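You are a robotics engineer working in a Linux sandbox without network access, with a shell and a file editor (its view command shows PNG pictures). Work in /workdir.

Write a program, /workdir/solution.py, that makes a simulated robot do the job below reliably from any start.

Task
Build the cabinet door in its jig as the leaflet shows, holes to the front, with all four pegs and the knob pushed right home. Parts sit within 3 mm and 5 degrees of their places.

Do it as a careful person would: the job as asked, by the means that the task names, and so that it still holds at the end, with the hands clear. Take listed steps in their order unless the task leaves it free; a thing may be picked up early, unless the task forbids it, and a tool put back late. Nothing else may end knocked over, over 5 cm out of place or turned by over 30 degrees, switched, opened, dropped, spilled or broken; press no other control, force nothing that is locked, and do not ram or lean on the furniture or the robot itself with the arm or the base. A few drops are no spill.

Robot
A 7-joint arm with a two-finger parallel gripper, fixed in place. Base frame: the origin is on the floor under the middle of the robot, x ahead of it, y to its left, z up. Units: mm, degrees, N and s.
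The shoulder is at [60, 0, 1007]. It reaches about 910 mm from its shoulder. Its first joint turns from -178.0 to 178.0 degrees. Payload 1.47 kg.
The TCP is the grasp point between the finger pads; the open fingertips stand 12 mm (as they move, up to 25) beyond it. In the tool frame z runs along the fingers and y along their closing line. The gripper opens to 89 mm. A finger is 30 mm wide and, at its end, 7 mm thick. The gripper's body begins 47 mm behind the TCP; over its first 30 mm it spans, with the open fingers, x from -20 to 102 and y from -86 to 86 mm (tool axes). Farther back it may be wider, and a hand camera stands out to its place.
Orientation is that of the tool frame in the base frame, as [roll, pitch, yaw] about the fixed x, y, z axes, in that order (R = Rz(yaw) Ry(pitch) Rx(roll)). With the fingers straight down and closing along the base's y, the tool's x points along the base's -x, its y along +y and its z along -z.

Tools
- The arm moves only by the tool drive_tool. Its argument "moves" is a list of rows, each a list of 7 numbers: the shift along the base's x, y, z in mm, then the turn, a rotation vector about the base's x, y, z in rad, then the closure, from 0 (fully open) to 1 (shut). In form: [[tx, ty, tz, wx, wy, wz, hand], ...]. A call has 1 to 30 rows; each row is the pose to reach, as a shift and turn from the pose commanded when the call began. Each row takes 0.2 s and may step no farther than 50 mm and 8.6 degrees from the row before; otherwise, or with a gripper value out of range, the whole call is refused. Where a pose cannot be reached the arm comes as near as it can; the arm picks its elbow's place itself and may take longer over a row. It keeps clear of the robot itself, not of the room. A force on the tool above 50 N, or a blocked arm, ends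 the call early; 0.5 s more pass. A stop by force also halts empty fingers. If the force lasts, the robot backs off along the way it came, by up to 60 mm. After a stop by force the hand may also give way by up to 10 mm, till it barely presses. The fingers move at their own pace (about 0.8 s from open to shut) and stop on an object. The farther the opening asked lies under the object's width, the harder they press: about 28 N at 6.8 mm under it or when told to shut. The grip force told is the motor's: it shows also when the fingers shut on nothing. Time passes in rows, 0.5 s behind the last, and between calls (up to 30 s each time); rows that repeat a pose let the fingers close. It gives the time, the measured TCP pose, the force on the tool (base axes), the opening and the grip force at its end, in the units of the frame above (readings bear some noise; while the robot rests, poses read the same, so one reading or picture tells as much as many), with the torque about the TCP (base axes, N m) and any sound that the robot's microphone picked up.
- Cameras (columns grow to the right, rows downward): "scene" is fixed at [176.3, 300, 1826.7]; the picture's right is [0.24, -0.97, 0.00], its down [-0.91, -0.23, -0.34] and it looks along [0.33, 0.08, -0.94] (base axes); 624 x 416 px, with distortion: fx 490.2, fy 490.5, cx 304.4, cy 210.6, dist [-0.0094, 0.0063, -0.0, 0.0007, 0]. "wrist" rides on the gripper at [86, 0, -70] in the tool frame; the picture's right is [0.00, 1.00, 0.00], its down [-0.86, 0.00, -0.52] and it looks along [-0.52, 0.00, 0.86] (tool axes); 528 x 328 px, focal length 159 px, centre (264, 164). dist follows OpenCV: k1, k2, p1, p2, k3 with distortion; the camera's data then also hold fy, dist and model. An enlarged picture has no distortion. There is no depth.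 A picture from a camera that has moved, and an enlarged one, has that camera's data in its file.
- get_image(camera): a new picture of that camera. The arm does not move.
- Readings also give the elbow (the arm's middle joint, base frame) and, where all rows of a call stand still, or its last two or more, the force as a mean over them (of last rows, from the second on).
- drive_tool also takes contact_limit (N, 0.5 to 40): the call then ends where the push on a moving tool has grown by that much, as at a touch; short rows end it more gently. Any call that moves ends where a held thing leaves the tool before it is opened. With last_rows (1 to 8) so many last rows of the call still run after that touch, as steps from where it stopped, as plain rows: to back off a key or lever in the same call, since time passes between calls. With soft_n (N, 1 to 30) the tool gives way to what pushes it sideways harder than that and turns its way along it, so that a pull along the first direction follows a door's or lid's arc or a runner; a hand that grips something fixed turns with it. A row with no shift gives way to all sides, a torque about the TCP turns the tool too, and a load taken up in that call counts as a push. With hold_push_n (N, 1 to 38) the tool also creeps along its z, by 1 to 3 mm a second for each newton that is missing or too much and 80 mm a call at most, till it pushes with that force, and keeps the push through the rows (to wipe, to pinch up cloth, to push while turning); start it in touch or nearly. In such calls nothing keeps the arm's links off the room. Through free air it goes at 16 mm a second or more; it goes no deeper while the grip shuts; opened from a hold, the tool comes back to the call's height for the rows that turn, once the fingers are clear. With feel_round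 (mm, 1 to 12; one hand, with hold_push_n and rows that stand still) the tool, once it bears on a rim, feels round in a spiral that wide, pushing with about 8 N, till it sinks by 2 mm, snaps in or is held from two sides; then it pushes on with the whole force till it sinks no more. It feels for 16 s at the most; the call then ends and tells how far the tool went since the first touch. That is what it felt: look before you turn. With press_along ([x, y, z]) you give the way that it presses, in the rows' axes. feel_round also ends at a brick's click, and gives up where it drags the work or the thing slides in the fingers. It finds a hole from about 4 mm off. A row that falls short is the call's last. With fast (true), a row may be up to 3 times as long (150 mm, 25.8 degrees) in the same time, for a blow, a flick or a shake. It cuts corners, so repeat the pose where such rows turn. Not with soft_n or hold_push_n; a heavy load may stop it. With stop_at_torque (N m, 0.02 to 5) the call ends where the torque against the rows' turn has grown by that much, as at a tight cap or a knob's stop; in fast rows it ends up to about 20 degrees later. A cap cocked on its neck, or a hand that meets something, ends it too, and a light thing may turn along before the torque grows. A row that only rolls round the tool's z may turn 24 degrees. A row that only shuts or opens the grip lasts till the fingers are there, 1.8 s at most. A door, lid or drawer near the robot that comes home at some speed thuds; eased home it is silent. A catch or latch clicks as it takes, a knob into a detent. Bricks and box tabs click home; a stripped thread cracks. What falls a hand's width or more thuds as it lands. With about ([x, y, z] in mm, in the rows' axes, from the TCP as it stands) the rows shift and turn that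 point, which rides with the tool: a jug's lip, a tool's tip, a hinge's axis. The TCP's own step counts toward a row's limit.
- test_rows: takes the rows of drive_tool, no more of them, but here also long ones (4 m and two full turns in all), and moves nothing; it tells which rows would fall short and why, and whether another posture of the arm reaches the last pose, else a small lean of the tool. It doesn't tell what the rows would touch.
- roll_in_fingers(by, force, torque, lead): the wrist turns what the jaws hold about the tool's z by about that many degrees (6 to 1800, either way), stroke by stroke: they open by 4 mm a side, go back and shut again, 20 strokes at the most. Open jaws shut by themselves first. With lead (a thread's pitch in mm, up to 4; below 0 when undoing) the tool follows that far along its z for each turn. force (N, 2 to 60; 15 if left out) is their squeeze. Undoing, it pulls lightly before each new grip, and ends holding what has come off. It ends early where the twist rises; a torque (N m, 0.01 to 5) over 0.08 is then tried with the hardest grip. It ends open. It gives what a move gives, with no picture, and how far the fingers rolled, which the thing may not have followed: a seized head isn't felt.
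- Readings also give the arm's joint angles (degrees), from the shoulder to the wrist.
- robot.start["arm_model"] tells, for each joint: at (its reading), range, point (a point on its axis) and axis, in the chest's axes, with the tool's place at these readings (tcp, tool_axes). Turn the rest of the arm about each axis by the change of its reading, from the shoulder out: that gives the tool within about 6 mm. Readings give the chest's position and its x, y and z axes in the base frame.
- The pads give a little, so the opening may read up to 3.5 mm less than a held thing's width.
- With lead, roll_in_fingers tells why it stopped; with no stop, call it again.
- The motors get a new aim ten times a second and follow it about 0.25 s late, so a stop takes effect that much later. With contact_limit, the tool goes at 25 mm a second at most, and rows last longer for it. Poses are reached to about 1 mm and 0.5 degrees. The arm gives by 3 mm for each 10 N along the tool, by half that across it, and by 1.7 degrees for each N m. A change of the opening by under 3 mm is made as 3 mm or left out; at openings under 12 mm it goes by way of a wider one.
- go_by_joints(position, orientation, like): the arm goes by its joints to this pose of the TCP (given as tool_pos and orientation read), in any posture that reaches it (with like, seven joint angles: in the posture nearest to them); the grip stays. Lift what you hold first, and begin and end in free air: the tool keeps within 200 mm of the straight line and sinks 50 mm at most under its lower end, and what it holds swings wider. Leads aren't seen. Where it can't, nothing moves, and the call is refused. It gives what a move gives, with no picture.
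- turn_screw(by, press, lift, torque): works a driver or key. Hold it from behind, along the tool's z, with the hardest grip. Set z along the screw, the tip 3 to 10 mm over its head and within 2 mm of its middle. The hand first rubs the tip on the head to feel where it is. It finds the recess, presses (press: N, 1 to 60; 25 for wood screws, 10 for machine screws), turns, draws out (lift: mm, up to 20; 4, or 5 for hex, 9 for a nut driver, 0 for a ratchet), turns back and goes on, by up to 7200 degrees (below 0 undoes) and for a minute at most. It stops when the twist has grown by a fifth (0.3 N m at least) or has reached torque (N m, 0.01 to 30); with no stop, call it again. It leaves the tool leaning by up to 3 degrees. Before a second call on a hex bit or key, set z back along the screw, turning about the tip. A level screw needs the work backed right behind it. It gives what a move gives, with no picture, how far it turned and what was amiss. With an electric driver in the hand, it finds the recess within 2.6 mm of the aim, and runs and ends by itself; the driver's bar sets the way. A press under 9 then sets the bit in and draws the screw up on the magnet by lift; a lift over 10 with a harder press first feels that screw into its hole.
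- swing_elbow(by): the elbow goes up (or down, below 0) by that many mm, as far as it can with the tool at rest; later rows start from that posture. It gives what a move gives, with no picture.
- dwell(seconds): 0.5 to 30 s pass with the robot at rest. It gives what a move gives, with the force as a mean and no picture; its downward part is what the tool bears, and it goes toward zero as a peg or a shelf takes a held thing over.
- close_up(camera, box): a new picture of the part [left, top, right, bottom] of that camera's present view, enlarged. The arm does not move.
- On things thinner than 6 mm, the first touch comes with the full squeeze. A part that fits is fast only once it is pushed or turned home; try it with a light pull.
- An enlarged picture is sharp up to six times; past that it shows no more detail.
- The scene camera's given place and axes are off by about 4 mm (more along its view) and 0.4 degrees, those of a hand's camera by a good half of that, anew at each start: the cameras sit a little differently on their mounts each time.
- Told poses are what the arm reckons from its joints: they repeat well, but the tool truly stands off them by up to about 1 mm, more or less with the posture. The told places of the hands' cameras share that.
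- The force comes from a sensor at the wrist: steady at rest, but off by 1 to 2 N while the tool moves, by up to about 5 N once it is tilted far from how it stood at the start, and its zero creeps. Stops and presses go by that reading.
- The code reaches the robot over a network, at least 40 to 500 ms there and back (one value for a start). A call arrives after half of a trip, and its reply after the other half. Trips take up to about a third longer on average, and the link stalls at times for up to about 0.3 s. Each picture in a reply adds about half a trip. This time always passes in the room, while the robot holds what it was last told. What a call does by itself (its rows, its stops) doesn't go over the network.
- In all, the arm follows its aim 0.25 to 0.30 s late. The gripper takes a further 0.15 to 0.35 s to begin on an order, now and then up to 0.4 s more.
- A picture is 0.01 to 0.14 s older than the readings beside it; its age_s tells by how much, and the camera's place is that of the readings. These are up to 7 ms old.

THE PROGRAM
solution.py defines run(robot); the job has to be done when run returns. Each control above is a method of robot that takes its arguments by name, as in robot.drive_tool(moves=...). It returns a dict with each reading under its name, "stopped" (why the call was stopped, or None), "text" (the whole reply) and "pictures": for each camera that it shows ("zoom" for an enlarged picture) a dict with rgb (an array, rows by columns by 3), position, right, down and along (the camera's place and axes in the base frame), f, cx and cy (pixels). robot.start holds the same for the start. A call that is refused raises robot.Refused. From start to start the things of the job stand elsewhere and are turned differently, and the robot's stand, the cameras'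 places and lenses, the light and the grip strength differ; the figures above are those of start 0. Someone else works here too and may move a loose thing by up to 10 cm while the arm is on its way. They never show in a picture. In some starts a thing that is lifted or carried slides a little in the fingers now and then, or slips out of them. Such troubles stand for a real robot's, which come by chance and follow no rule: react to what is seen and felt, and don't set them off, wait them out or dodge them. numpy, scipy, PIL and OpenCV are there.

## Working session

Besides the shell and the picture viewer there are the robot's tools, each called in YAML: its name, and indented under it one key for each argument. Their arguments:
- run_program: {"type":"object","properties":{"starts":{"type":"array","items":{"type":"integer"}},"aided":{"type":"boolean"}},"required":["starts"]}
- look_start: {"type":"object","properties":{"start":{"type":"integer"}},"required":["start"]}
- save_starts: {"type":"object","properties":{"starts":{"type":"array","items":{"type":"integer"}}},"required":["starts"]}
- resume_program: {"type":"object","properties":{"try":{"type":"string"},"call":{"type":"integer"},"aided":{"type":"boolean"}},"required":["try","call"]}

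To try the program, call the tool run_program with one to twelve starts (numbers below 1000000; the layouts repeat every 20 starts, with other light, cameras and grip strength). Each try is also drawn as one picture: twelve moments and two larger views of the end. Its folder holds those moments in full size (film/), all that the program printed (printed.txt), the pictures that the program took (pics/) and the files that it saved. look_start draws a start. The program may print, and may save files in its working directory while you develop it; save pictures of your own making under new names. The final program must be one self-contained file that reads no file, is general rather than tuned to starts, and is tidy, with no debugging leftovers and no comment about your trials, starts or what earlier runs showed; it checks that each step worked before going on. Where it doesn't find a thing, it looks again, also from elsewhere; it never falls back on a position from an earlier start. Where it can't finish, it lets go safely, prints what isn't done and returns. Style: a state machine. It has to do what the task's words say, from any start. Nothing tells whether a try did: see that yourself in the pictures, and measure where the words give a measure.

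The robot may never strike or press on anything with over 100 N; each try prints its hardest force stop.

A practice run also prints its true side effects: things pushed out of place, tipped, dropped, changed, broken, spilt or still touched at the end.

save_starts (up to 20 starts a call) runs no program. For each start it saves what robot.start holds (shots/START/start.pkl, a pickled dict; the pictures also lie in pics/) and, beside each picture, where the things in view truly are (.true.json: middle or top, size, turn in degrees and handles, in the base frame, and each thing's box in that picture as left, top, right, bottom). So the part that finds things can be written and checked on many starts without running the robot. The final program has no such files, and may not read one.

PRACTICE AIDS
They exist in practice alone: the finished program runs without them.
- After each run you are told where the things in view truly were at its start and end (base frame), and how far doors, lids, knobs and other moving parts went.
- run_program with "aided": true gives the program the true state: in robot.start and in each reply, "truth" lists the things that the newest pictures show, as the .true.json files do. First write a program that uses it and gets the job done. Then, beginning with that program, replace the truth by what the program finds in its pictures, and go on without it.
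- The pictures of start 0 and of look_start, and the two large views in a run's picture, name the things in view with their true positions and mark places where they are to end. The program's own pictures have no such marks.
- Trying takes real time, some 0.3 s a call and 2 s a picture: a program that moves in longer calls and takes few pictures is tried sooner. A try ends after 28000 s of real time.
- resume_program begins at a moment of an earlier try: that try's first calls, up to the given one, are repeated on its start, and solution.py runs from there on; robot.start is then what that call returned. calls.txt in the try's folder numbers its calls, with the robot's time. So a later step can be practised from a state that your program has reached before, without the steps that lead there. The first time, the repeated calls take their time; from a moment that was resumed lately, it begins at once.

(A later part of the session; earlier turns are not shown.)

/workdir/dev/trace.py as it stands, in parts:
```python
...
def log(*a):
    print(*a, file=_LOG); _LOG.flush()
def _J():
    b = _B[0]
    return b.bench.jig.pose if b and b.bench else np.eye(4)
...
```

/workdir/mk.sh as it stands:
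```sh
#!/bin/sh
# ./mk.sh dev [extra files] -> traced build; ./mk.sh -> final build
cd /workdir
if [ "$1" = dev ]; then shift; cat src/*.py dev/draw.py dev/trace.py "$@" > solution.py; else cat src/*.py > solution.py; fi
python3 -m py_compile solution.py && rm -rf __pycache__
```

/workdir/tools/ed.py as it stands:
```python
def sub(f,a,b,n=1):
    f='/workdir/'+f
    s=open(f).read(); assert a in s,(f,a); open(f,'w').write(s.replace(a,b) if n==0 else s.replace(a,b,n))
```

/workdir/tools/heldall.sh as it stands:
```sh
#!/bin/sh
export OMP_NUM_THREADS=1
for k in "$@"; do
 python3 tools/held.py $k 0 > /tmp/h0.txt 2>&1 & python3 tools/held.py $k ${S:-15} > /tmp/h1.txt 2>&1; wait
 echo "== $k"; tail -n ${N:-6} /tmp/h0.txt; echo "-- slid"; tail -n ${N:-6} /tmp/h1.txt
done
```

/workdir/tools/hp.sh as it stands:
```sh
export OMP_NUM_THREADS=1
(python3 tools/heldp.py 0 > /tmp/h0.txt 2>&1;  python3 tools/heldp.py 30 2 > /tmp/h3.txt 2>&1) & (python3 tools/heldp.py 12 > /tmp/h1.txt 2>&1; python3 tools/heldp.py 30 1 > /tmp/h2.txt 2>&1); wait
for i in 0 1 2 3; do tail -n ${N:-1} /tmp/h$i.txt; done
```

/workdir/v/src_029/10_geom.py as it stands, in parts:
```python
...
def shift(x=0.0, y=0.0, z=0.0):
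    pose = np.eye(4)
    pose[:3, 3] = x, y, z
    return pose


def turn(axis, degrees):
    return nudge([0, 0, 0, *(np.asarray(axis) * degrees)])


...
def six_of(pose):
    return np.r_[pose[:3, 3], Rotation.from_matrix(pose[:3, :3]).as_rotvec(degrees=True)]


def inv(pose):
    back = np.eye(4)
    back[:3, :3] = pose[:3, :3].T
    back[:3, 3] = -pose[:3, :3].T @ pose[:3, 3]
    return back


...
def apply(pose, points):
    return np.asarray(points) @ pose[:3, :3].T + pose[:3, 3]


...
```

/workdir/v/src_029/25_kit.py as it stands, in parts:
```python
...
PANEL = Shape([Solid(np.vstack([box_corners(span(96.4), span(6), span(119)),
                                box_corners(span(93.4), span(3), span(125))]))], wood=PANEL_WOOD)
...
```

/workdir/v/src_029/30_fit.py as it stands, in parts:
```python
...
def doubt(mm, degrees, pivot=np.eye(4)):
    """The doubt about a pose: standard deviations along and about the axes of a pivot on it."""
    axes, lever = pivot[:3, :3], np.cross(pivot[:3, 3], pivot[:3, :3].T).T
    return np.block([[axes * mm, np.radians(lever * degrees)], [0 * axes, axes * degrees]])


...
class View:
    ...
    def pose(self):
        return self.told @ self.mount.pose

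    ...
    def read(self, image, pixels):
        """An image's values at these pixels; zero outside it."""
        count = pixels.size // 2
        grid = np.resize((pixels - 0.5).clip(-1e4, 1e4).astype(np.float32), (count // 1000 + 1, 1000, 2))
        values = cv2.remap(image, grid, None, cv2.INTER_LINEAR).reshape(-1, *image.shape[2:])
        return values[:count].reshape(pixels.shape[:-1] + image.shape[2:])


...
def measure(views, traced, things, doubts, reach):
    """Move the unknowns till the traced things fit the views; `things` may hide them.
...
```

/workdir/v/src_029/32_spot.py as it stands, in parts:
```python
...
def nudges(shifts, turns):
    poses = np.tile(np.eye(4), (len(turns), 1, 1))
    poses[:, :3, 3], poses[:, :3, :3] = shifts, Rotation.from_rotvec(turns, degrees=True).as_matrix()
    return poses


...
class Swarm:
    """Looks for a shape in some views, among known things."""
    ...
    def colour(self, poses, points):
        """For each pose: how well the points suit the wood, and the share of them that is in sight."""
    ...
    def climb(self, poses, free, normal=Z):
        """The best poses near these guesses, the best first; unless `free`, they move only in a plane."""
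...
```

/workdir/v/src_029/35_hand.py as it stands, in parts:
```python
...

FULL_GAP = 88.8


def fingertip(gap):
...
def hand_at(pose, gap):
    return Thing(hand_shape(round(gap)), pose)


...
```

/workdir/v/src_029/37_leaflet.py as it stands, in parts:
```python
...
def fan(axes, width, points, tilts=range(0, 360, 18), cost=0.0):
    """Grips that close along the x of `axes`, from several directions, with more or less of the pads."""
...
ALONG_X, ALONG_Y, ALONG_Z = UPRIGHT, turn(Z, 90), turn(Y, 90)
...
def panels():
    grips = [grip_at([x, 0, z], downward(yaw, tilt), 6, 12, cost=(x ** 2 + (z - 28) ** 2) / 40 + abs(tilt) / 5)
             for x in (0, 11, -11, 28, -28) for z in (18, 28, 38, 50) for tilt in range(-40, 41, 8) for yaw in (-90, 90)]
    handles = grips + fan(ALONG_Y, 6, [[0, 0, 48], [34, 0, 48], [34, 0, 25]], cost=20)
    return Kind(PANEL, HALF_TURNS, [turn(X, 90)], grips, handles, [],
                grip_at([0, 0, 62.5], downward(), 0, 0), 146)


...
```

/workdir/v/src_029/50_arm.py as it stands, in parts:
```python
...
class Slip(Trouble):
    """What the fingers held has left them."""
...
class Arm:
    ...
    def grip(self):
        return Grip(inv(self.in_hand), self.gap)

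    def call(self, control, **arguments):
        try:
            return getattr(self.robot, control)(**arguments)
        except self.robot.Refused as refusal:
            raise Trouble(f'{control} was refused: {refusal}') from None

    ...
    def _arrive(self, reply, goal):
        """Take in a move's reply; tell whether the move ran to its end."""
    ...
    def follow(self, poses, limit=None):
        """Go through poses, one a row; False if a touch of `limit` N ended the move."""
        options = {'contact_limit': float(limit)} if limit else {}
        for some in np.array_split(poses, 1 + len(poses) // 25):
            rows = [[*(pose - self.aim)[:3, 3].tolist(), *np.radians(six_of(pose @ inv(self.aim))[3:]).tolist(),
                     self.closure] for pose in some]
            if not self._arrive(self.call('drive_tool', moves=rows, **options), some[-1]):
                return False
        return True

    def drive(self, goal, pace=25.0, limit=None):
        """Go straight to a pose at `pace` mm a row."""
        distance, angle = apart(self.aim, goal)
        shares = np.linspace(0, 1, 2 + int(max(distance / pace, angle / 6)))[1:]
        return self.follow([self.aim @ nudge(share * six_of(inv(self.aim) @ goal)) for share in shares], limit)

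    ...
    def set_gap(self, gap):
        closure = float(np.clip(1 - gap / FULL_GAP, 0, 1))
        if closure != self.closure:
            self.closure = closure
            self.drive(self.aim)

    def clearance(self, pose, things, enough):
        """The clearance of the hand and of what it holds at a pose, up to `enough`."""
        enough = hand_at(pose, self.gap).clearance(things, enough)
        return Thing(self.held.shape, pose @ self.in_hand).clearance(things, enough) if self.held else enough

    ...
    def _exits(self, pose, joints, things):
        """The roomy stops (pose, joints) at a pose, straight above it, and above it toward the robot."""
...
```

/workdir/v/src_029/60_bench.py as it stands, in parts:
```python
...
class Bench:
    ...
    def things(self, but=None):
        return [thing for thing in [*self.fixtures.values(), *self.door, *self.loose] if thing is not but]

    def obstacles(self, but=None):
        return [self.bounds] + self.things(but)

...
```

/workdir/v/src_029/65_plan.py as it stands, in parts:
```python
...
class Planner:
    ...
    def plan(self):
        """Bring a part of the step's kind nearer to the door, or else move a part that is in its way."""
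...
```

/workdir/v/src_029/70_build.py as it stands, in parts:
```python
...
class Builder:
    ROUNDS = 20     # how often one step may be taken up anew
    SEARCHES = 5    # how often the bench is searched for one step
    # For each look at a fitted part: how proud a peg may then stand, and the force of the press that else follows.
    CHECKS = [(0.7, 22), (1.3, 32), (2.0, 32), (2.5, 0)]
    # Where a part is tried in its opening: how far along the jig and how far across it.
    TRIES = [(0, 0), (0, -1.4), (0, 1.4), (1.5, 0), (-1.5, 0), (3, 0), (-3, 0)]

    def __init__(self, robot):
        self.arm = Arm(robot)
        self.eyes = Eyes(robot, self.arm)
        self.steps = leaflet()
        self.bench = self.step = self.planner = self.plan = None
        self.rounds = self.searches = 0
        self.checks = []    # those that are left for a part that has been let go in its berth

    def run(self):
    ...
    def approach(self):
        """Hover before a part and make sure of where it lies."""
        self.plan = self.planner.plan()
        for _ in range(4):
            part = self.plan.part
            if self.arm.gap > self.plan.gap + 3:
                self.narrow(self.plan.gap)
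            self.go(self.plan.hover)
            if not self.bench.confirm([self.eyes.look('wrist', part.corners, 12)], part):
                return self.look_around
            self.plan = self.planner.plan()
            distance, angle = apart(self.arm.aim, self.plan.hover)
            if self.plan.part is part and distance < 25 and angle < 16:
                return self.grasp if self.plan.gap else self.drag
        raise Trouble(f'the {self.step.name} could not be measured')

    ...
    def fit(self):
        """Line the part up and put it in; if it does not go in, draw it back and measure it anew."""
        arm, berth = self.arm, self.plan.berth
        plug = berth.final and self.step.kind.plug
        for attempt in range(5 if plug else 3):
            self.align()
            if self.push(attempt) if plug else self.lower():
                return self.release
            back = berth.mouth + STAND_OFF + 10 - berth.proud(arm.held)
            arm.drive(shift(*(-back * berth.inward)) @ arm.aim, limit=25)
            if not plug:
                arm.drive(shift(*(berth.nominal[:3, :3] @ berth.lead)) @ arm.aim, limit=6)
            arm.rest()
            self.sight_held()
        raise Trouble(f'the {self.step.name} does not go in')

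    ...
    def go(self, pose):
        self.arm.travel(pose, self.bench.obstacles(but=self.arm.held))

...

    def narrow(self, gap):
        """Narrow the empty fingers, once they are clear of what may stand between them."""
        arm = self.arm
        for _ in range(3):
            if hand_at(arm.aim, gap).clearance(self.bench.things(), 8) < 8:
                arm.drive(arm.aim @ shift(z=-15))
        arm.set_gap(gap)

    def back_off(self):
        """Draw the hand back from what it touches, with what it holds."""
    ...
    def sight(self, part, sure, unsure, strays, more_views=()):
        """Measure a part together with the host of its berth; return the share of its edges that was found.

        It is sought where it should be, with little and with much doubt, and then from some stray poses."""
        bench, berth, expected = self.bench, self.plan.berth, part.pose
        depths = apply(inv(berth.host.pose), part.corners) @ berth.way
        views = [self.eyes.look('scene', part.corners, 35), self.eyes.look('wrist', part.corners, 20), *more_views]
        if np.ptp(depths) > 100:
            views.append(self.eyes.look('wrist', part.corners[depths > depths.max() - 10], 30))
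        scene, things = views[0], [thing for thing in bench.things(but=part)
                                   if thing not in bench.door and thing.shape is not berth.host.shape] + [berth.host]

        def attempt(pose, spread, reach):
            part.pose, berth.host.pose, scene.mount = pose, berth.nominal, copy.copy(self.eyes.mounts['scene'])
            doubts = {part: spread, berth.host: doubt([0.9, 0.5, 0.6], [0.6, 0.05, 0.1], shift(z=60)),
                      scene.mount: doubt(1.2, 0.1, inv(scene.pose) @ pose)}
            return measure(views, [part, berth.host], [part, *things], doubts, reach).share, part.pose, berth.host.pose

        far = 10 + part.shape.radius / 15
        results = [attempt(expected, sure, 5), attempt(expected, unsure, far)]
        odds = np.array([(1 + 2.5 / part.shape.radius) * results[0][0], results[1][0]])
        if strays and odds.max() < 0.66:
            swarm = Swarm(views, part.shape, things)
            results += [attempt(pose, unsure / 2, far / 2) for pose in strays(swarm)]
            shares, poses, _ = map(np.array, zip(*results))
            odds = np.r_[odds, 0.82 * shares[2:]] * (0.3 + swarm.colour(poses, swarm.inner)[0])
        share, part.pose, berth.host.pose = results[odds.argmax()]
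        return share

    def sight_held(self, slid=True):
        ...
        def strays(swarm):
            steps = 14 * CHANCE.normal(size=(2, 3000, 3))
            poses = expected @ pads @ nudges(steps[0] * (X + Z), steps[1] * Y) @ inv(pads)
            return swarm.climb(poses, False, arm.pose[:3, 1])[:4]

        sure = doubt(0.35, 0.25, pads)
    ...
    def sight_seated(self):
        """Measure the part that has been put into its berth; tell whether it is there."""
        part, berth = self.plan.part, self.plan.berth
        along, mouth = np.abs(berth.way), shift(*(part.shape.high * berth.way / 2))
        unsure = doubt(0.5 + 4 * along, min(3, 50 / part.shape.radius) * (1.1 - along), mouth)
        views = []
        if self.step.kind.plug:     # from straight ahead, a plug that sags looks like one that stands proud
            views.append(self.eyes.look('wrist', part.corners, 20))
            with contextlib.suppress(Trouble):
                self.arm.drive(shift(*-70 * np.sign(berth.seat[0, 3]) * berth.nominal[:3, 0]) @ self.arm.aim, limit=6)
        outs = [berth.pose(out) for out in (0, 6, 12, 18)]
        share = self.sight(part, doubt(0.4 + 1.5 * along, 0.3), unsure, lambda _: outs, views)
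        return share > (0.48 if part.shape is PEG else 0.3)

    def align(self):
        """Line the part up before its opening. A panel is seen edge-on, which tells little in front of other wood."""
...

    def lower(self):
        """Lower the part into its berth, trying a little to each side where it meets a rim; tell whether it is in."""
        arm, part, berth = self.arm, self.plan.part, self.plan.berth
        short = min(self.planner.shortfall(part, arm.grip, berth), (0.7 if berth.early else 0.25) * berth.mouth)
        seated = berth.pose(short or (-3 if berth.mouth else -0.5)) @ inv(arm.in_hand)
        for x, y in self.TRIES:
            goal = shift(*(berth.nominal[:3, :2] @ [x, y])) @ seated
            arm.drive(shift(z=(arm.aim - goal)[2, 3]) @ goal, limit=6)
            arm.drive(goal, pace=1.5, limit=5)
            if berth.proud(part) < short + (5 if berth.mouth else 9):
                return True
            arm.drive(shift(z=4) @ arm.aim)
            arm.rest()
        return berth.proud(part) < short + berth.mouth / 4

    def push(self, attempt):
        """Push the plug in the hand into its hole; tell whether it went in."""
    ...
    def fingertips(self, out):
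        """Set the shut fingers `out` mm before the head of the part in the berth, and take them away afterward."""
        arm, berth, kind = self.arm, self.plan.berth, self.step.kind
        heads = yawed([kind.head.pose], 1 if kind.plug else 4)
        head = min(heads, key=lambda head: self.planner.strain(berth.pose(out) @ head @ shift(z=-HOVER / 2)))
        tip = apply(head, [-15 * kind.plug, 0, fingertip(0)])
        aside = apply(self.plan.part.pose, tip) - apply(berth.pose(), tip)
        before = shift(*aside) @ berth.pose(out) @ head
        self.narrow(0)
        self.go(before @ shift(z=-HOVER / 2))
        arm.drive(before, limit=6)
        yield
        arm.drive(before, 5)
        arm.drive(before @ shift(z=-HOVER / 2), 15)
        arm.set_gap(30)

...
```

```bash
cd /workdir && python3 - <<'E'
exec(open('tools/ed.py').read())
sub('src/70_build.py',"""        odds = np.array([(1 + 2.5 / part.shape.radius) * results[0][0], results[1][0]])
        if strays and odds.max() < 0.66:
""","""        odds = np.array([(1.02 + 2.2 / part.shape.radius) * results[0][0], results[1][0]])
        if strays and (odds.max() < 0.66 or part.shape is PANEL):
""")
sub('src/70_build.py',"0.82 * shares[2:]","0.9 * shares[2:] / (1 + 1.5 / part.shape.radius)")
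sub('src/70_build.py',"""            poses = expected @ pads @ nudges(steps[0] * (X + Z), steps[1] * Y) @ inv(pads)
            return swarm.climb(poses, False, arm.pose[:3, 1])[:4]
""","""            sunk = [expected @ pads @ shift(*(-far * arm.pose[2, :3] * (X + Z))) for far in (10, 18, 26)]
            poses = sunk[0] @ nudges(steps[0] * (X + Z), steps[1] * Y) @ inv(pads)
            return [*swarm.climb(poses, False, arm.pose[:3, 1])[:4], *(sunk @ inv(pads))]
""")
E
N=12 sh tools/hp.sh; N=3 S=25 sh tools/heldall.sh END_RAIL KNOB_STILE
```

```text
53 mean [0.54 0.47 0.23] x>2.5: 0 x>5: 0 z>6: 0
027_start122 138 [-6.2 14.6  7.5] tilt -0 cam [-86.  -0. 111.] scene 12
029_start152 153 [-2.8  1.2  1.2] tilt -32 cam [-106.   -0.   53.] scene 50
029_start152 183 [-15.    9.1   7.2] tilt 24 cam [ 56.   0. 138.] scene 6
029_start154 176 [-4.2  4.5  1.9] tilt 24 cam [ 44.   1. 138.] scene 2
53 mean [1.14 2.02 0.58] x>2.5: 4 x>5: 2 z>6: 2
027_start122 138 [-6.5 21.3  4. ] tilt -0 cam [-86.  -0. 111.] scene 11
028_start146 167 [-0.6 22.3  0.2] tilt 0 cam [-75.  -0. 111.] scene 32
028_start151 141 [-1.  29.   0.6] tilt -0 cam [-86.   0. 111.] scene 0
029_start154 176 [-4.3  5.   2. ] tilt 24 cam [ 44.   1. 138.] scene 2
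53 mean [0.95 2.95 0.4 ] x>2.5: 2 x>5: 1 z>6: 3
027_start123 141 [-0.9 18.4  0.4] tilt -0 cam [-86.   0. 111.] scene 33
027_start132 174 [-0.8  6.1  0.1] tilt 24 cam [ 45.  -0. 138.] scene 38
027_start138 145 [ 0.6 22.2  0.1] tilt 0 cam [-86.   0. 111.] scene 21
028_start151 141 [-5.7 21.1  2. ] tilt -0 cam [-86.   0. 111.] scene 0
029_start154 176 [-15.1   8.1   7.3] tilt 24 cam [ 44.   1. 138.] scene 0
53 mean [1.12 2.83 0.46] x>2.5: 2 x>5: 2 z>6: 5
== END_RAIL
60 mean [0.5  0.42 0.39] x>2: 0 x>4: 0
-- slid
027_start129 59 before [ 5.4  0.1 13.8] after [-0.4  0.   4.6] tilt -0 cam [ 86.  -0. 118.]
028_start151 58 before [-7.2 -0.1 16.8] after [-0.7 -0.9 -7.8] tilt -0 cam [ 86.   0. 118.]
60 mean [0.6  0.47 1.49] x>2: 1 x>4: 0
== KNOB_STILE
028_start148 197 before [-0.4  1.1 17.4] after [2.4 1.2 5.2] tilt 0 cam [-86.  -0.  79.]
029_start154 205 before [-0.1 -0.9 33.7] after [-2.  -0.9 -0.5] tilt 0 cam [86.  0. 79.]
27 mean [0.64 0.41 0.61] x>2: 2 x>4: 0
-- slid
029_start157 222 before [ 2.9 -0.5 13.9] after [ 2.1 -0.4  2.1] tilt 0 cam [86.  0. 79.]
029_start159 196 before [-0.7 -0.1 19.2] after [ 2.  -1.5  8.2] tilt -0 cam [-86.  -0.  79.]
27 mean [0.77 0.55 2.11] x>2: 1 x>4: 0
```

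```bash
cd /workdir && python3 - <<'E'
exec(open('tools/ed.py').read())
sub('src/70_build.py',"""        It is sought where it should be, with little and with much doubt, and then from some stray poses.\"\"\"
""","""        It is sought where it should be, with little and with much doubt, then from stray (trust, pose, doubt).\"\"\"
""")
sub('src/70_build.py',"""        def attempt(pose, spread, reach):
""","""        def attempt(trust, pose, spread, reach):
""")
sub('src/70_build.py',"""            return measure(views, [part, berth.host], [part, *things], doubts, reach).share, part.pose, berth.host.pose

        far = 10 + part.shape.radius / 15
        results = [attempt(expected, sure, 5), attempt(expected, unsure, far)]
        odds = np.array([(1.02 + 2.2 / part.shape.radius) * results[0][0], results[1][0]])
        if strays and (odds.max() < 0.66 or part.shape is PANEL):
            swarm = Swarm(views, part.shape, things)
            results += [attempt(pose, unsure / 2, far / 2) for pose in strays(swarm)]
            shares, poses, _ = map(np.array, zip(*results))
            odds = np.r_[odds, 0.9 * shares[2:] / (1 + 1.5 / part.shape.radius)] * (0.3 + swarm.colour(poses, swarm.inner)[0])
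        share, part.pose, berth.host.pose = results[odds.argmax()]
        return share
""","""            share = measure(views, [part, berth.host], [part, *things], doubts, reach).share
            return trust * share, share, part.pose, berth.host.pose

        far = 10 + part.shape.radius / 15
        results = [attempt(1.05 + 1.6 / part.shape.radius, expected, sure, 5), attempt(1, expected, unsure, far)]
        if strays and (max(map(first, results)) < 0.68 or part.shape is PANEL):
            swarm = Swarm(views, part.shape, things)
            results += [attempt(*stray, far / 2) for stray in strays(swarm)]
            results = [(odds * (0.3 + swarm.colour(pose[None], swarm.inner)[0, 0]), share, pose, host)
                       for odds, share, pose, host in results]
        _, share, part.pose, berth.host.pose = max(results, key=first)
        return share
""")
sub('src/70_build.py',"""            sunk = [expected @ pads @ shift(*(-far * arm.pose[2, :3] * (X + Z))) for far in (10, 18, 26)]
            poses = sunk[0] @ nudges(steps[0] * (X + Z), steps[1] * Y) @ inv(pads)
            return [*swarm.climb(poses, False, arm.pose[:3, 1])[:4], *(sunk @ inv(pads))]
""","""            sunk = [expected @ pads @ shift(*(-far * arm.pose[2, :3] * (X + Z))) for far in (7, 17, 27, 37)]
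            swung = sunk[0] @ nudges(steps[0] * (X + Z), steps[1] * Y) @ inv(pads)
            plumb = doubt(0.5 + 3.5 * np.abs(expected[2, :3]), [0.3, 1, 0.3], shift(*pads[:3, 3]))
            return ([(1.03, pose @ inv(pads), plumb) for pose in sunk]
                    + [(0.9, pose, unsure / 2) for pose in swarm.climb(swung, False, arm.pose[:3, 1])[:4]])
""")
sub('src/70_build.py',"outs = [berth.pose(out) for out in (0, 6, 12, 18)]","outs = [(0.82, berth.pose(out), unsure / 2) for out in (0, 6, 12, 18)]")
E
N=12 sh tools/hp.sh; N=3 S=25 sh tools/heldall.sh END_RAIL KNOB_STILE HINGE_STILE MIDDLE_RAIL
```

```text
53 mean [0.5  0.52 0.21] x>2.5: 0 x>5: 0 z>6: 0
029_start152 183 [-15.    9.1   7.2] tilt 24 cam [ 56.   0. 138.] scene 3
029_start154 176 [-3.7  3.7  1.7] tilt 24 cam [ 44.   1. 138.] scene 2
53 mean [1.06 1.54 0.42] x>2.5: 2 x>5: 1 z>6: 1
028_start140 143 [  0.3 -10.2   0.3] tilt -32 cam [106.  -0.  63.] scene 84
53 mean [0.71 1.42 0.32] x>2.5: 0 x>5: 0 z>6: 1
029_start154 176 [-12.5   4.9   6. ] tilt 24 cam [ 44.   1. 138.] scene 0
029_start159 139 [-9.2  4.4  2.5] tilt 0 cam [-86.  -0. 111.] scene 8
53 mean [1.06 1.41 0.44] x>2.5: 2 x>5: 2 z>6: 0
== END_RAIL
60 mean [0.52 0.43 0.34] x>2: 0 x>4: 0
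-- slid
027_start129 59 before [ 5.4  0.1 13.8] after [-0.4  0.   4.6] tilt -0 cam [ 86.  -0. 118.]
028_start151 58 before [-7.2 -0.1 16.8] after [ 0.5 -0.8 20.3] tilt -0 cam [ 86.   0. 118.]
60 mean [0.56 0.46 1.5 ] x>2: 1 x>4: 0
== KNOB_STILE
028_start148 197 before [-0.4  1.1 17.4] after [2.4 1.2 5.2] tilt 0 cam [-86.  -0.  79.]
27 mean [0.59 0.4  0.57] x>2: 1 x>4: 0
-- slid
029_start156 202 before [ 1.   0.2 29.4] after [ 0.7 -0.  15.9] tilt 0 cam [86. -0. 79.]
029_start157 222 before [ 2.9 -0.5 13.9] after [ 2.1 -0.4  2.1] tilt 0 cam [86.  0. 79.]
27 mean [0.99 0.49 1.71] x>2: 3 x>4: 1
== HINGE_STILE
29 mean [0.37 0.44 0.32] x>2: 0 x>4: 0
-- slid
029_start162 37 before [ 3.  -0.5 24.1] after [ 0.3 -1.1  3.8] tilt 0 cam [86. -0. 79.]
029_start163 36 before [ 0.4  0.2 24.5] after [3.2 0.2 0.5] tilt 0 cam [86.  0. 79.]
29 mean [0.63 0.46 0.96] x>2: 1 x>4: 0
== MIDDLE_RAIL
29 mean [0.48 0.45 0.26] x>2: 0 x>4: 0
-- slid
29 mean [0.63 0.43 0.79] x>2: 0 x>4: 0
```

```bash
cd /workdir && python3 - <<'E'
exec(open('tools/ed.py').read())
sub('src/70_build.py',"""    TRIES = [(0, 0), (0, -1.4), (0, 1.4), (1.5, 0), (-1.5, 0), (3, 0), (-3, 0)]
""","""    TRIES = [(0, 0), (0, -1.4), (0, 1.4), (1.5, 0), (-1.5, 0), (3, 0), (-3, 0)]
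    SWINGS = [0, 0, 3, -3, 6, -6]   # how a panel may hang askew unseen, for each attempt
""")
sub('src/70_build.py',"""        for attempt in range(5 if plug else 3):
            self.align()
            if self.push(attempt) if plug else self.lower():""","""        for attempt in range(5 if plug else 6 if arm.held.shape is PANEL else 2):
            self.align()
            if self.push(attempt) if plug else self.lower(attempt):""")
sub('src/70_build.py',"    def lower(self):","    def lower(self, attempt):")
sub('src/70_build.py',"""        seated = berth.pose(short or (-3 if berth.mouth else -0.5)) @ inv(arm.in_hand)
""","""        swing = shift(z=part.shape.high[2]) @ turn(Y, self.SWINGS[attempt]) @ shift(z=-part.shape.high[2])
        seated = berth.pose(short or (-3 if berth.mouth else -0.5)) @ swing @ inv(arm.in_hand)
""")
sub('src/37_leaflet.py',"""    handles = grips + fan(ALONG_Y, 6,""","""    for grip in grips:      # the camera should see one of the panel's side edges
        grip.cost += np.clip(68 - abs(apply(grip.pose, LENS)[0]), 0, 15)
    handles = grips + fan(ALONG_Y, 6,""")
sub('src/35_hand.py',"FULL_GAP = 88.8\n","FULL_GAP = 88.8\nLENS = [86, 0, -70]\n")
E
cat tools/drops.py; python3 tools/drops.py 02[5-9] 01[1-9] | cut -c1-220; cat dev/flat.py; cat tools/fakeall.sh; cat src/40_kin.py
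```

```text
import glob,re
n=0;carries={}
for f in sorted(glob.glob('runs/0*/log.txt')):
    L=open(f).read().splitlines(); 
    if any('own release' in l for l in L): continue
    st='';k=0;t0=0
    for i,l in enumerate(L):
        if l.startswith('== '): st=' '.join(l.split('cpu')[0].split()[1:])
        if l.startswith('== grasp'): p=st.split()[-1]; carries[p]=carries.get(p,0)+1
        m=re.match(r'   #(\d+) t(\d+).*-> \[([^\]]*)\]',l)
        if m and 'left the tool' in l: print(f.split('/')[1],st,m.group(3).split())
    n+=1
print(n,carries)
011_start0 fit hinge stile ['0.8', '-49.9', '135.7']
014_start6 grasp hinge stile ['4.8', '-75.8', '84.']
016_start6 carry lower left peg ['-84.2', '-97.8', '203.7']
016_start6 carry upper right peg ['-51.3', '-116.9', '204.8']
017_start14 grasp hinge stile ['-17.3', '-80.9', '83.8']
017_start3 carry hinge stile ['0.', '-49.4', '135.7']
017_start4 carry hinge stile ['13.1', '-84.1', '109.5']
023_start23 carry knob stile ['-3.7', '-72.4', '201.6']
023_start25 carry knob stile ['-4.9', '-65.', '227.1']
023_start25 carry knob stile ['0.6', '-114.3', '340.4']
026_start100 carry left rail ['-127.6', '-50.1', '222.7']
026_start100 carry upper left peg ['-89.8', '-114.2', '210.8']
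026_start100 carry knob ['365.9', '-147.5', '118.6']
026_start100 carry knob ['43.6', '-107.6', '235.5']
026_start112 carry knob stile ['0.3', '-50.3', '260.3']
026_start116 carry hinge stile ['-0.8', '-50.4', '118.5']
026_start116 carry knob ['381.', '-120.9', '93.4']
026_start117 carry knob ['4.', '-125.5', '99.4']
027_start117 carry left panel ['264.3', '-45.3', '279.']
028_start141 carry lower left peg ['21.4', '-127.5', '184.4']
028_start141 carry upper right peg ['110.8', '-131.1', '89.3']
028_start141 carry knob ['100.7', '-116.2', '59.9']
028_start145 carry left rail ['-127.4', '-49.8', '222.7']
028_start145 carry knob stile ['3.', '-98.5', '188.']
028_start145 carry knob stile ['2.5', '-76.7', '208.1']
028_start150 grasp right rail ['-245.5', '19.7', '172.3']
028_start150 carry upper left peg ['157.7', '-114.9', '127.7']
029_start157 approach left panel ['161.3', '-55.', '258.']
029_start157 fit knob ['100.4', '-145.9', '69.9']
029_start163 carry left panel ['-64.1', '-50.6', '333.6']
82 {'stile': 124, 'rail': 174, 'panel': 110, 'peg': 203, 'knob': 57}
# ======================= dev: let each stile fall flat by an own release; stop after the knob stile =======================
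_F = {'rng': None, 'todo': {0, 6}}
_carry = Builder.carry
@functools.wraps(_carry)
def carry(self):
    arm = self.arm
    if _F['rng'] is None:
        _F['rng'] = np.random.default_rng(int(np.asarray(arm.robot.start['pictures']['scene']['rgb']).sum()) % 100000)
    rng = _F['rng']; k = self.steps.index(self.step)
    if k in _F['todo']:
        _F['todo'].remove(k)
        J = self.bench.jig.pose; part = arm.held
        roll = rng.choice([-1, 1]); y = rng.uniform(-105, -75)
        goal = J @ shift(rng.uniform(-20, 20), y + 10 * roll, (95 if k == 0 or roll > 0 else 260)) @ turn(Z, rng.uniform(-4, 4)) @ turn(X, roll * (35 if k == 0 or roll > 0 else 15))
        self.go(goal @ inv(arm.in_hand))
        log('** own release of', self.step.name, 'at', apply(inv(_J()), part.place).round(), roll)
        arm.held = None
        arm.set_gap(60); arm.set_gap(0)
        raise Slip('own release')
    return _carry(self)
Builder.carry = carry
_choose = Builder.choose
@functools.wraps(_choose)
def choose(self):
    return None if self.steps[6].part else _choose(self)
Builder.choose = choose
cd /workdir; (timeout 550 python3 -u tools/fake.py $1 > /tmp/o1 2>&1 & timeout 550 python3 -u tools/fake.py $2 > /tmp/o2 2>&1; wait); cat /tmp/o1 /tmp/o2 | uniq | sed -E 's/[A-Z]{3} c0 g16 0\/-?[0-9]+>0\/-?[0-9]+ s[0-5],[0-5] \| //g; s/PEG c[0-9]+ g1[06] 25\/-?[0-9]+v>25\/90v s[0-9],[0-9] \| //g' | cut -c1-420
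# ---------------------------------------------------------------------------
# The arm's kinematics
# ---------------------------------------------------------------------------

class Kinematics:
    EASE = np.array([0.1, 0.1, 0.4, 0.1, 0.45, 0.1, 0.05])    # dislike of each joint's departure
    EASY = np.array([0.0, 20.0, 0.0, 100.0, 0.0, 50.0, 0.0])
    MARGINS = np.array([22, 22, 22, 12, 22, 22, 9])           # how far each joint should stay from its ends
    AMENDS = np.array([1, 1, 0, 1, 0, 0.7, 0])                # how readily each joint departs from an even turn
    # The middle joints' readings from which postures are sought; the last two turn the wrist over, for a level hand.
    SEEDS = [(20, 0, 100, 0, 50), (0, 0, 140, 130, 55), (0, 0, 140, -130, 55)]
    MAST = np.array([-90.0, 165.0])                           # the pole on the robot's stand
    STRAIGHT = 33.0                                           # the elbow's reading near full stretch
    NEAREST = 170.0                                           # how near the wrist may come to the first axis

    def __init__(self, start):
        model = start['arm_model']
        chest = frame(*start['chest axes'], start['chest position'])
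        self.at = np.array(model['at'])
        self.low, self.high = np.array(model['range']).T
        self.low[3] = self.STRAIGHT
        self.points = apply(chest, model['point'])
        self.axes = unit(np.array(model['axis'])) @ chest[:3, :3].T
        self.tool = chest @ frame(*model['tool_axes'], model['tcp'])
        self.wrist = apply(inv(self.tool), self.points[4])
        self.stretch = np.linalg.norm(self.forward(self.low)[1][4] - self.points[1])

    def forward(self, joints):
        """The tool's pose, and a point and the axis of each joint."""
        pose, points, axes = np.eye(4), [], []
        for point, axis, angle in zip(self.points, self.axes, joints - self.at):
            points.append(apply(pose, point))
            axes.append(pose[:3, :3] @ axis)
            step = turn(axis, angle)
            step[:3, 3] = point - step[:3, :3] @ point
            pose = pose @ step
        return pose @ self.tool, np.array(points), np.array(axes)

    def strain(self, joints, relax=True):
        """Residuals that grow in awkward postures and near the joints' ends, and their slopes."""
        margins = self.MARGINS if relax else 5
        over = joints - np.clip(joints, self.low + margins, self.high - margins)
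        residuals = np.r_[relax * self.EASE * (joints - self.EASY), 3 * over]
        return residuals, np.vstack([np.diag(relax * self.EASE), np.diag(3.0 * (over != 0))])

    def solve(self, goal, joints, relax=True):
        """A posture for a pose: the easiest found from these joints, or else the nearest; or None."""
        joints = np.array(joints, float)
        for _ in range(40):
            pose, points, axes = self.forward(joints)
            miss = np.r_[goal[:3, 3] - pose[:3, 3], 5 * six_of(goal @ inv(pose))[3:]]
            slopes = np.vstack([np.radians(np.cross(axes, pose[:3, 3] - points)).T, 5 * axes.T])
            residuals, eases = self.strain(joints, relax)
            normal = 30 * slopes.T @ slopes + eases.T @ eases + 0.5 * np.eye(7)
            step = np.linalg.solve(normal, 30 * slopes.T @ miss - eases.T @ residuals)
            size = np.abs(step).max()
            joints += step * min(1.0, 25 / max(size, 1e-9))
            if size < 0.2:
                break
        by_mast = relax and np.linalg.norm(points[3, :2] - self.MAST) < 135
        return joints if np.linalg.norm(miss) < 3 and self.allows(joints, points) and not by_mast else None

    def allows(self, joints, points):
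        room = np.minimum(joints - self.low, self.high - joints).min()
        return room > 3 and np.linalg.norm((points[4] - points[0])[:2]) > self.NEAREST

    def way(self, first, last, count, straight):
        """The postures from one to another by even turns; if `straight`, amended to keep the TCP on its line."""
        line = np.linspace(*(self.forward(joints)[0][:3, 3] for joints in (first, last)), count)
        for joints, place in zip(np.linspace(first, last, count), line):
            for _ in range(4 * straight):
                pose, points, axes = self.forward(joints)
                slopes = np.radians(np.cross(axes, pose[:3, 3] - points)).T * self.AMENDS
                pull = np.linalg.solve(slopes @ slopes.T + 12 * np.eye(3), place - pose[:3, 3])
                joints = joints + self.AMENDS * (pull @ slopes)
            yield joints

    def slack(self, goal):
        """How much farther than a pose the arm would reach at full stretch."""
        x, y, z = apply(inv(goal), self.points[1])
        return self.stretch - np.hypot(np.hypot(x, y) - np.hypot(*self.wrist[:2]), z - self.wrist[2])

    def postures(self, goal):
        """(cost, joints) of the postures that reach a pose, the easiest first."""
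        if self.slack(goal) < 0:
            return []
        bearing = heading(apply(goal, [0, 0, -200]) - self.points[0])
        found, level = [], goal[2, 2] > -0.4
        for seed, roll in itertools.product(self.SEEDS if level else self.SEEDS[:1], (-120, 120)):
            joints = self.solve(goal, [bearing, *seed, roll])
            if joints is None or max(abs(joints[2]), abs(joints[0] - bearing)) > (55 if level else 85):
                continue
            if all(np.abs(joints - other).max() > 10 for _, other in found):
                found.append((np.linalg.norm(self.strain(joints)[0]), joints))
        return sorted(found, key=lambda entry: entry[0])
```

```bash
cd /workdir && cat > dev/fpanel.py <<'E'
# ======================= dev: own releases of the panels on the way =======================
_F = {'rng': None, 'left': PANEL_DROPS}
_carry = Builder.carry
@functools.wraps(_carry)
def carry(self):
    arm = self.arm
    if _F['rng'] is None:
        _F['rng'] = np.random.default_rng(int(np.asarray(arm.robot.start['pictures']['scene']['rgb']).sum()) % 100000)
        _F['first'] = 4 if PANEL_DROPS > 1 else int(_F['rng'].choice([4, 5]))
    rng = _F['rng']
    if arm.held.shape is PANEL and _F['left'] and self.steps.index(self.step) >= _F['first']:
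        _F['left'] -= 1
        rows = []
        real = arm.aim
        def follow(poses, limit=None):
            rows.extend(poses); arm.aim = poses[-1]; return True
        def nocall(*a, **k): raise StopIteration
        arm.follow, arm.call = follow, nocall
        try: self.go(self.plan.berth.porch @ inv(arm.in_hand))
        except StopIteration: pass
        finally: del arm.follow, arm.call
        arm.aim = real
        rows += [rows[-1]] * 3
        n = int(rng.integers(1, len(rows) - 3)) if rng.random() < 0.7 else len(rows) - 3
        arm.held = None
        moves = [[*(pose - arm.aim)[:3, 3].tolist(), *np.radians(six_of(pose @ inv(arm.aim))[3:]).tolist(), 1.0 if k < n else 0.86] for k, pose in enumerate(rows)]
        arm.closure = 0.86
        arm._arrive(arm.call('drive_tool', moves=moves[:30]), rows[:30][-1])
        log('** own release of', self.step.name, 'at', apply(inv(_J()), rows[min(n + 1, len(rows) - 1)][:3, 3]).round(), n, len(rows))
        arm.set_gap(0)
        raise Slip('own release')
    return _carry(self)
Builder.carry = carry
_choose = Builder.choose
@functools.wraps(_choose)
def choose(self):
    return None if (PANEL_DROPS > 1 and not _F['left']) or self.steps[6].part else _choose(self)
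Builder.choose = choose
E
echo "PANEL_DROPS = 2" > /tmp/two.py; echo "PANEL_DROPS = 1" > /tmp/one.py; ./mk.sh dev /tmp/two.py dev/fpanel.py; cat tools/smoke.py; OMP_NUM_THREADS=1 python3 tools/smoke.py 028_start148 2>&1 | tail -5; sh tools/fakeall.sh "0 12" "14 1"
```

```text
# run the built solution.py against the first calls of a recorded run
import os,sys,tempfile
exec(open('/workdir/tools/data.py').read())
r=Replay(sys.argv[1] if len(sys.argv)>1 else sorted(glob.glob('/workdir/runs/*/rec1.pkl'))[-1].split('/')[-2]); r.calls=r.calls[:70]
os.chdir(tempfile.mkdtemp()); g={}; exec(compile(open('/workdir/solution.py').read(),'solution.py','exec'),g)
try: g['run'](r)
except (EndOfRecord,AssertionError) as e: print('smoke ok up to call',r.k,repr(e))
smoke ok up to call 70 EndOfRecord()
0 38s rows 1226 y-166 END c27 g16 18/180^>18/180^ s0,0 | PAN c12 g16 32/0v>32/180v s0,0 | PAN c4 g16 8/0^>8/0^ s0,0 | KNO c8 g16 60/0^>30/90v s8,2
OOR [  26.59   55.25   -5.9    30.98    4.85   93.76 -111.43]
approach: a pose is out of reach
RECOVER at left panel [127.5   -0.   244.96]
12 12s rows 258 y-140 END c0 g16 0/180>0/180 s0,0
OOR [  26.9    55.27   -6.9    31.01    5.68   93.76 -111.64]
approach: a pose is out of reach
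RECOVER at left panel [127.5    0.   244.96]
14 11s rows 252 y-140 END c0 g16 0/180>0/180 s0,0
1 18s rows 1201 y-176 PAN c3 g16 0/180>0/-180 s0,0 | KNO c40 g16 18/123v>63/90^ PERCH s0,5 | KNO c13 g16 18/90^>0/-90 s0,0
```

```bash
cd /workdir && python3 - <<'E'
exec(open('tools/ed.py').read())
sub('src/70_build.py','''    def narrow(self, gap):
        """Narrow the empty fingers, once they are clear of what may stand between them."""
        arm = self.arm
        for _ in range(3):
            if hand_at(arm.aim, gap).clearance(self.bench.things(), 8) < 8:
                arm.drive(arm.aim @ shift(z=-15))
        arm.set_gap(gap)

''','')
sub('src/70_build.py',"self.narrow(self.plan.gap)","self.arm.narrow(self.plan.gap, self.bench.obstacles())")
sub('src/70_build.py',"self.narrow(0)","arm.narrow(0, self.bench.obstacles())")
sub('src/50_arm.py','''    def clearance(self, pose, things, enough):
        """The clearance of the hand and''','''    def narrow(self, gap, things):
        """Narrow the empty fingers, once they are clear of what may stand between them."""
        def clear(pose):
            return hand_at(pose, gap).clearance(things, 8) >= 8

        if not clear(self.aim):
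            self.drive(next(filter(clear, map(first, self._exits(self.aim, self.joints, things))), self.aim))
        self.set_gap(gap)

    def clearance(self, pose, things, enough):
        """The clearance of the hand and''')
E
sh tools/fakeall.sh "12 16" "14 17"; ./mk.sh dev /tmp/two.py dev/fpanel.py; OMP_NUM_THREADS=1 python3 tools/smoke.py 028_start148 2>&1 | tail -5
```

```text
12 24s rows 1029 y-183 PAN c9 g16 32/0v>32/0v s0,0 | PAN c20 g24 24/7^>24/0^ TIP s0,0 | PEG c9 g16 25/90v>25/90v s0,10 | KNO c13 g16 18/-8^>0/-90 s0,0
16 45s rows 1302 y-186 END c27 g16 18/180^>18/180^ s0,0 | PAN c12 g16 32/0v>32/180v s0,0 | PAN c4 g16 8/0^>8/0^ s0,0 | KNO c40 g5 0/-41>0/90 PERCH s0,0 | KNO c13 g16 12/90v>30/90v s0,1
14 29s rows 1141 y-150 PAN c9 g16 32/0v>32/0v s0,0 | PAN c20 g24 24/7^>24/0^ TIP s0,0 | PEG c15 g16 25/90v>25/90v s0,10 | KNO c20 g5 29/-24>0/90 PERCH s5,0 | KNO c4 g16 0/-90>18/90v s0,0
17 38s rows 1286 y-190 END c27 g16 18/180^>18/180^ s0,0 | PAN c12 g16 32/0v>32/180v s0,0 | PAN c4 g16 8/0^>8/0^ s0,0 | KNO c30 g10 9/-102^>9/90v s0,9
smoke ok up to call 70 EndOfRecord()
```

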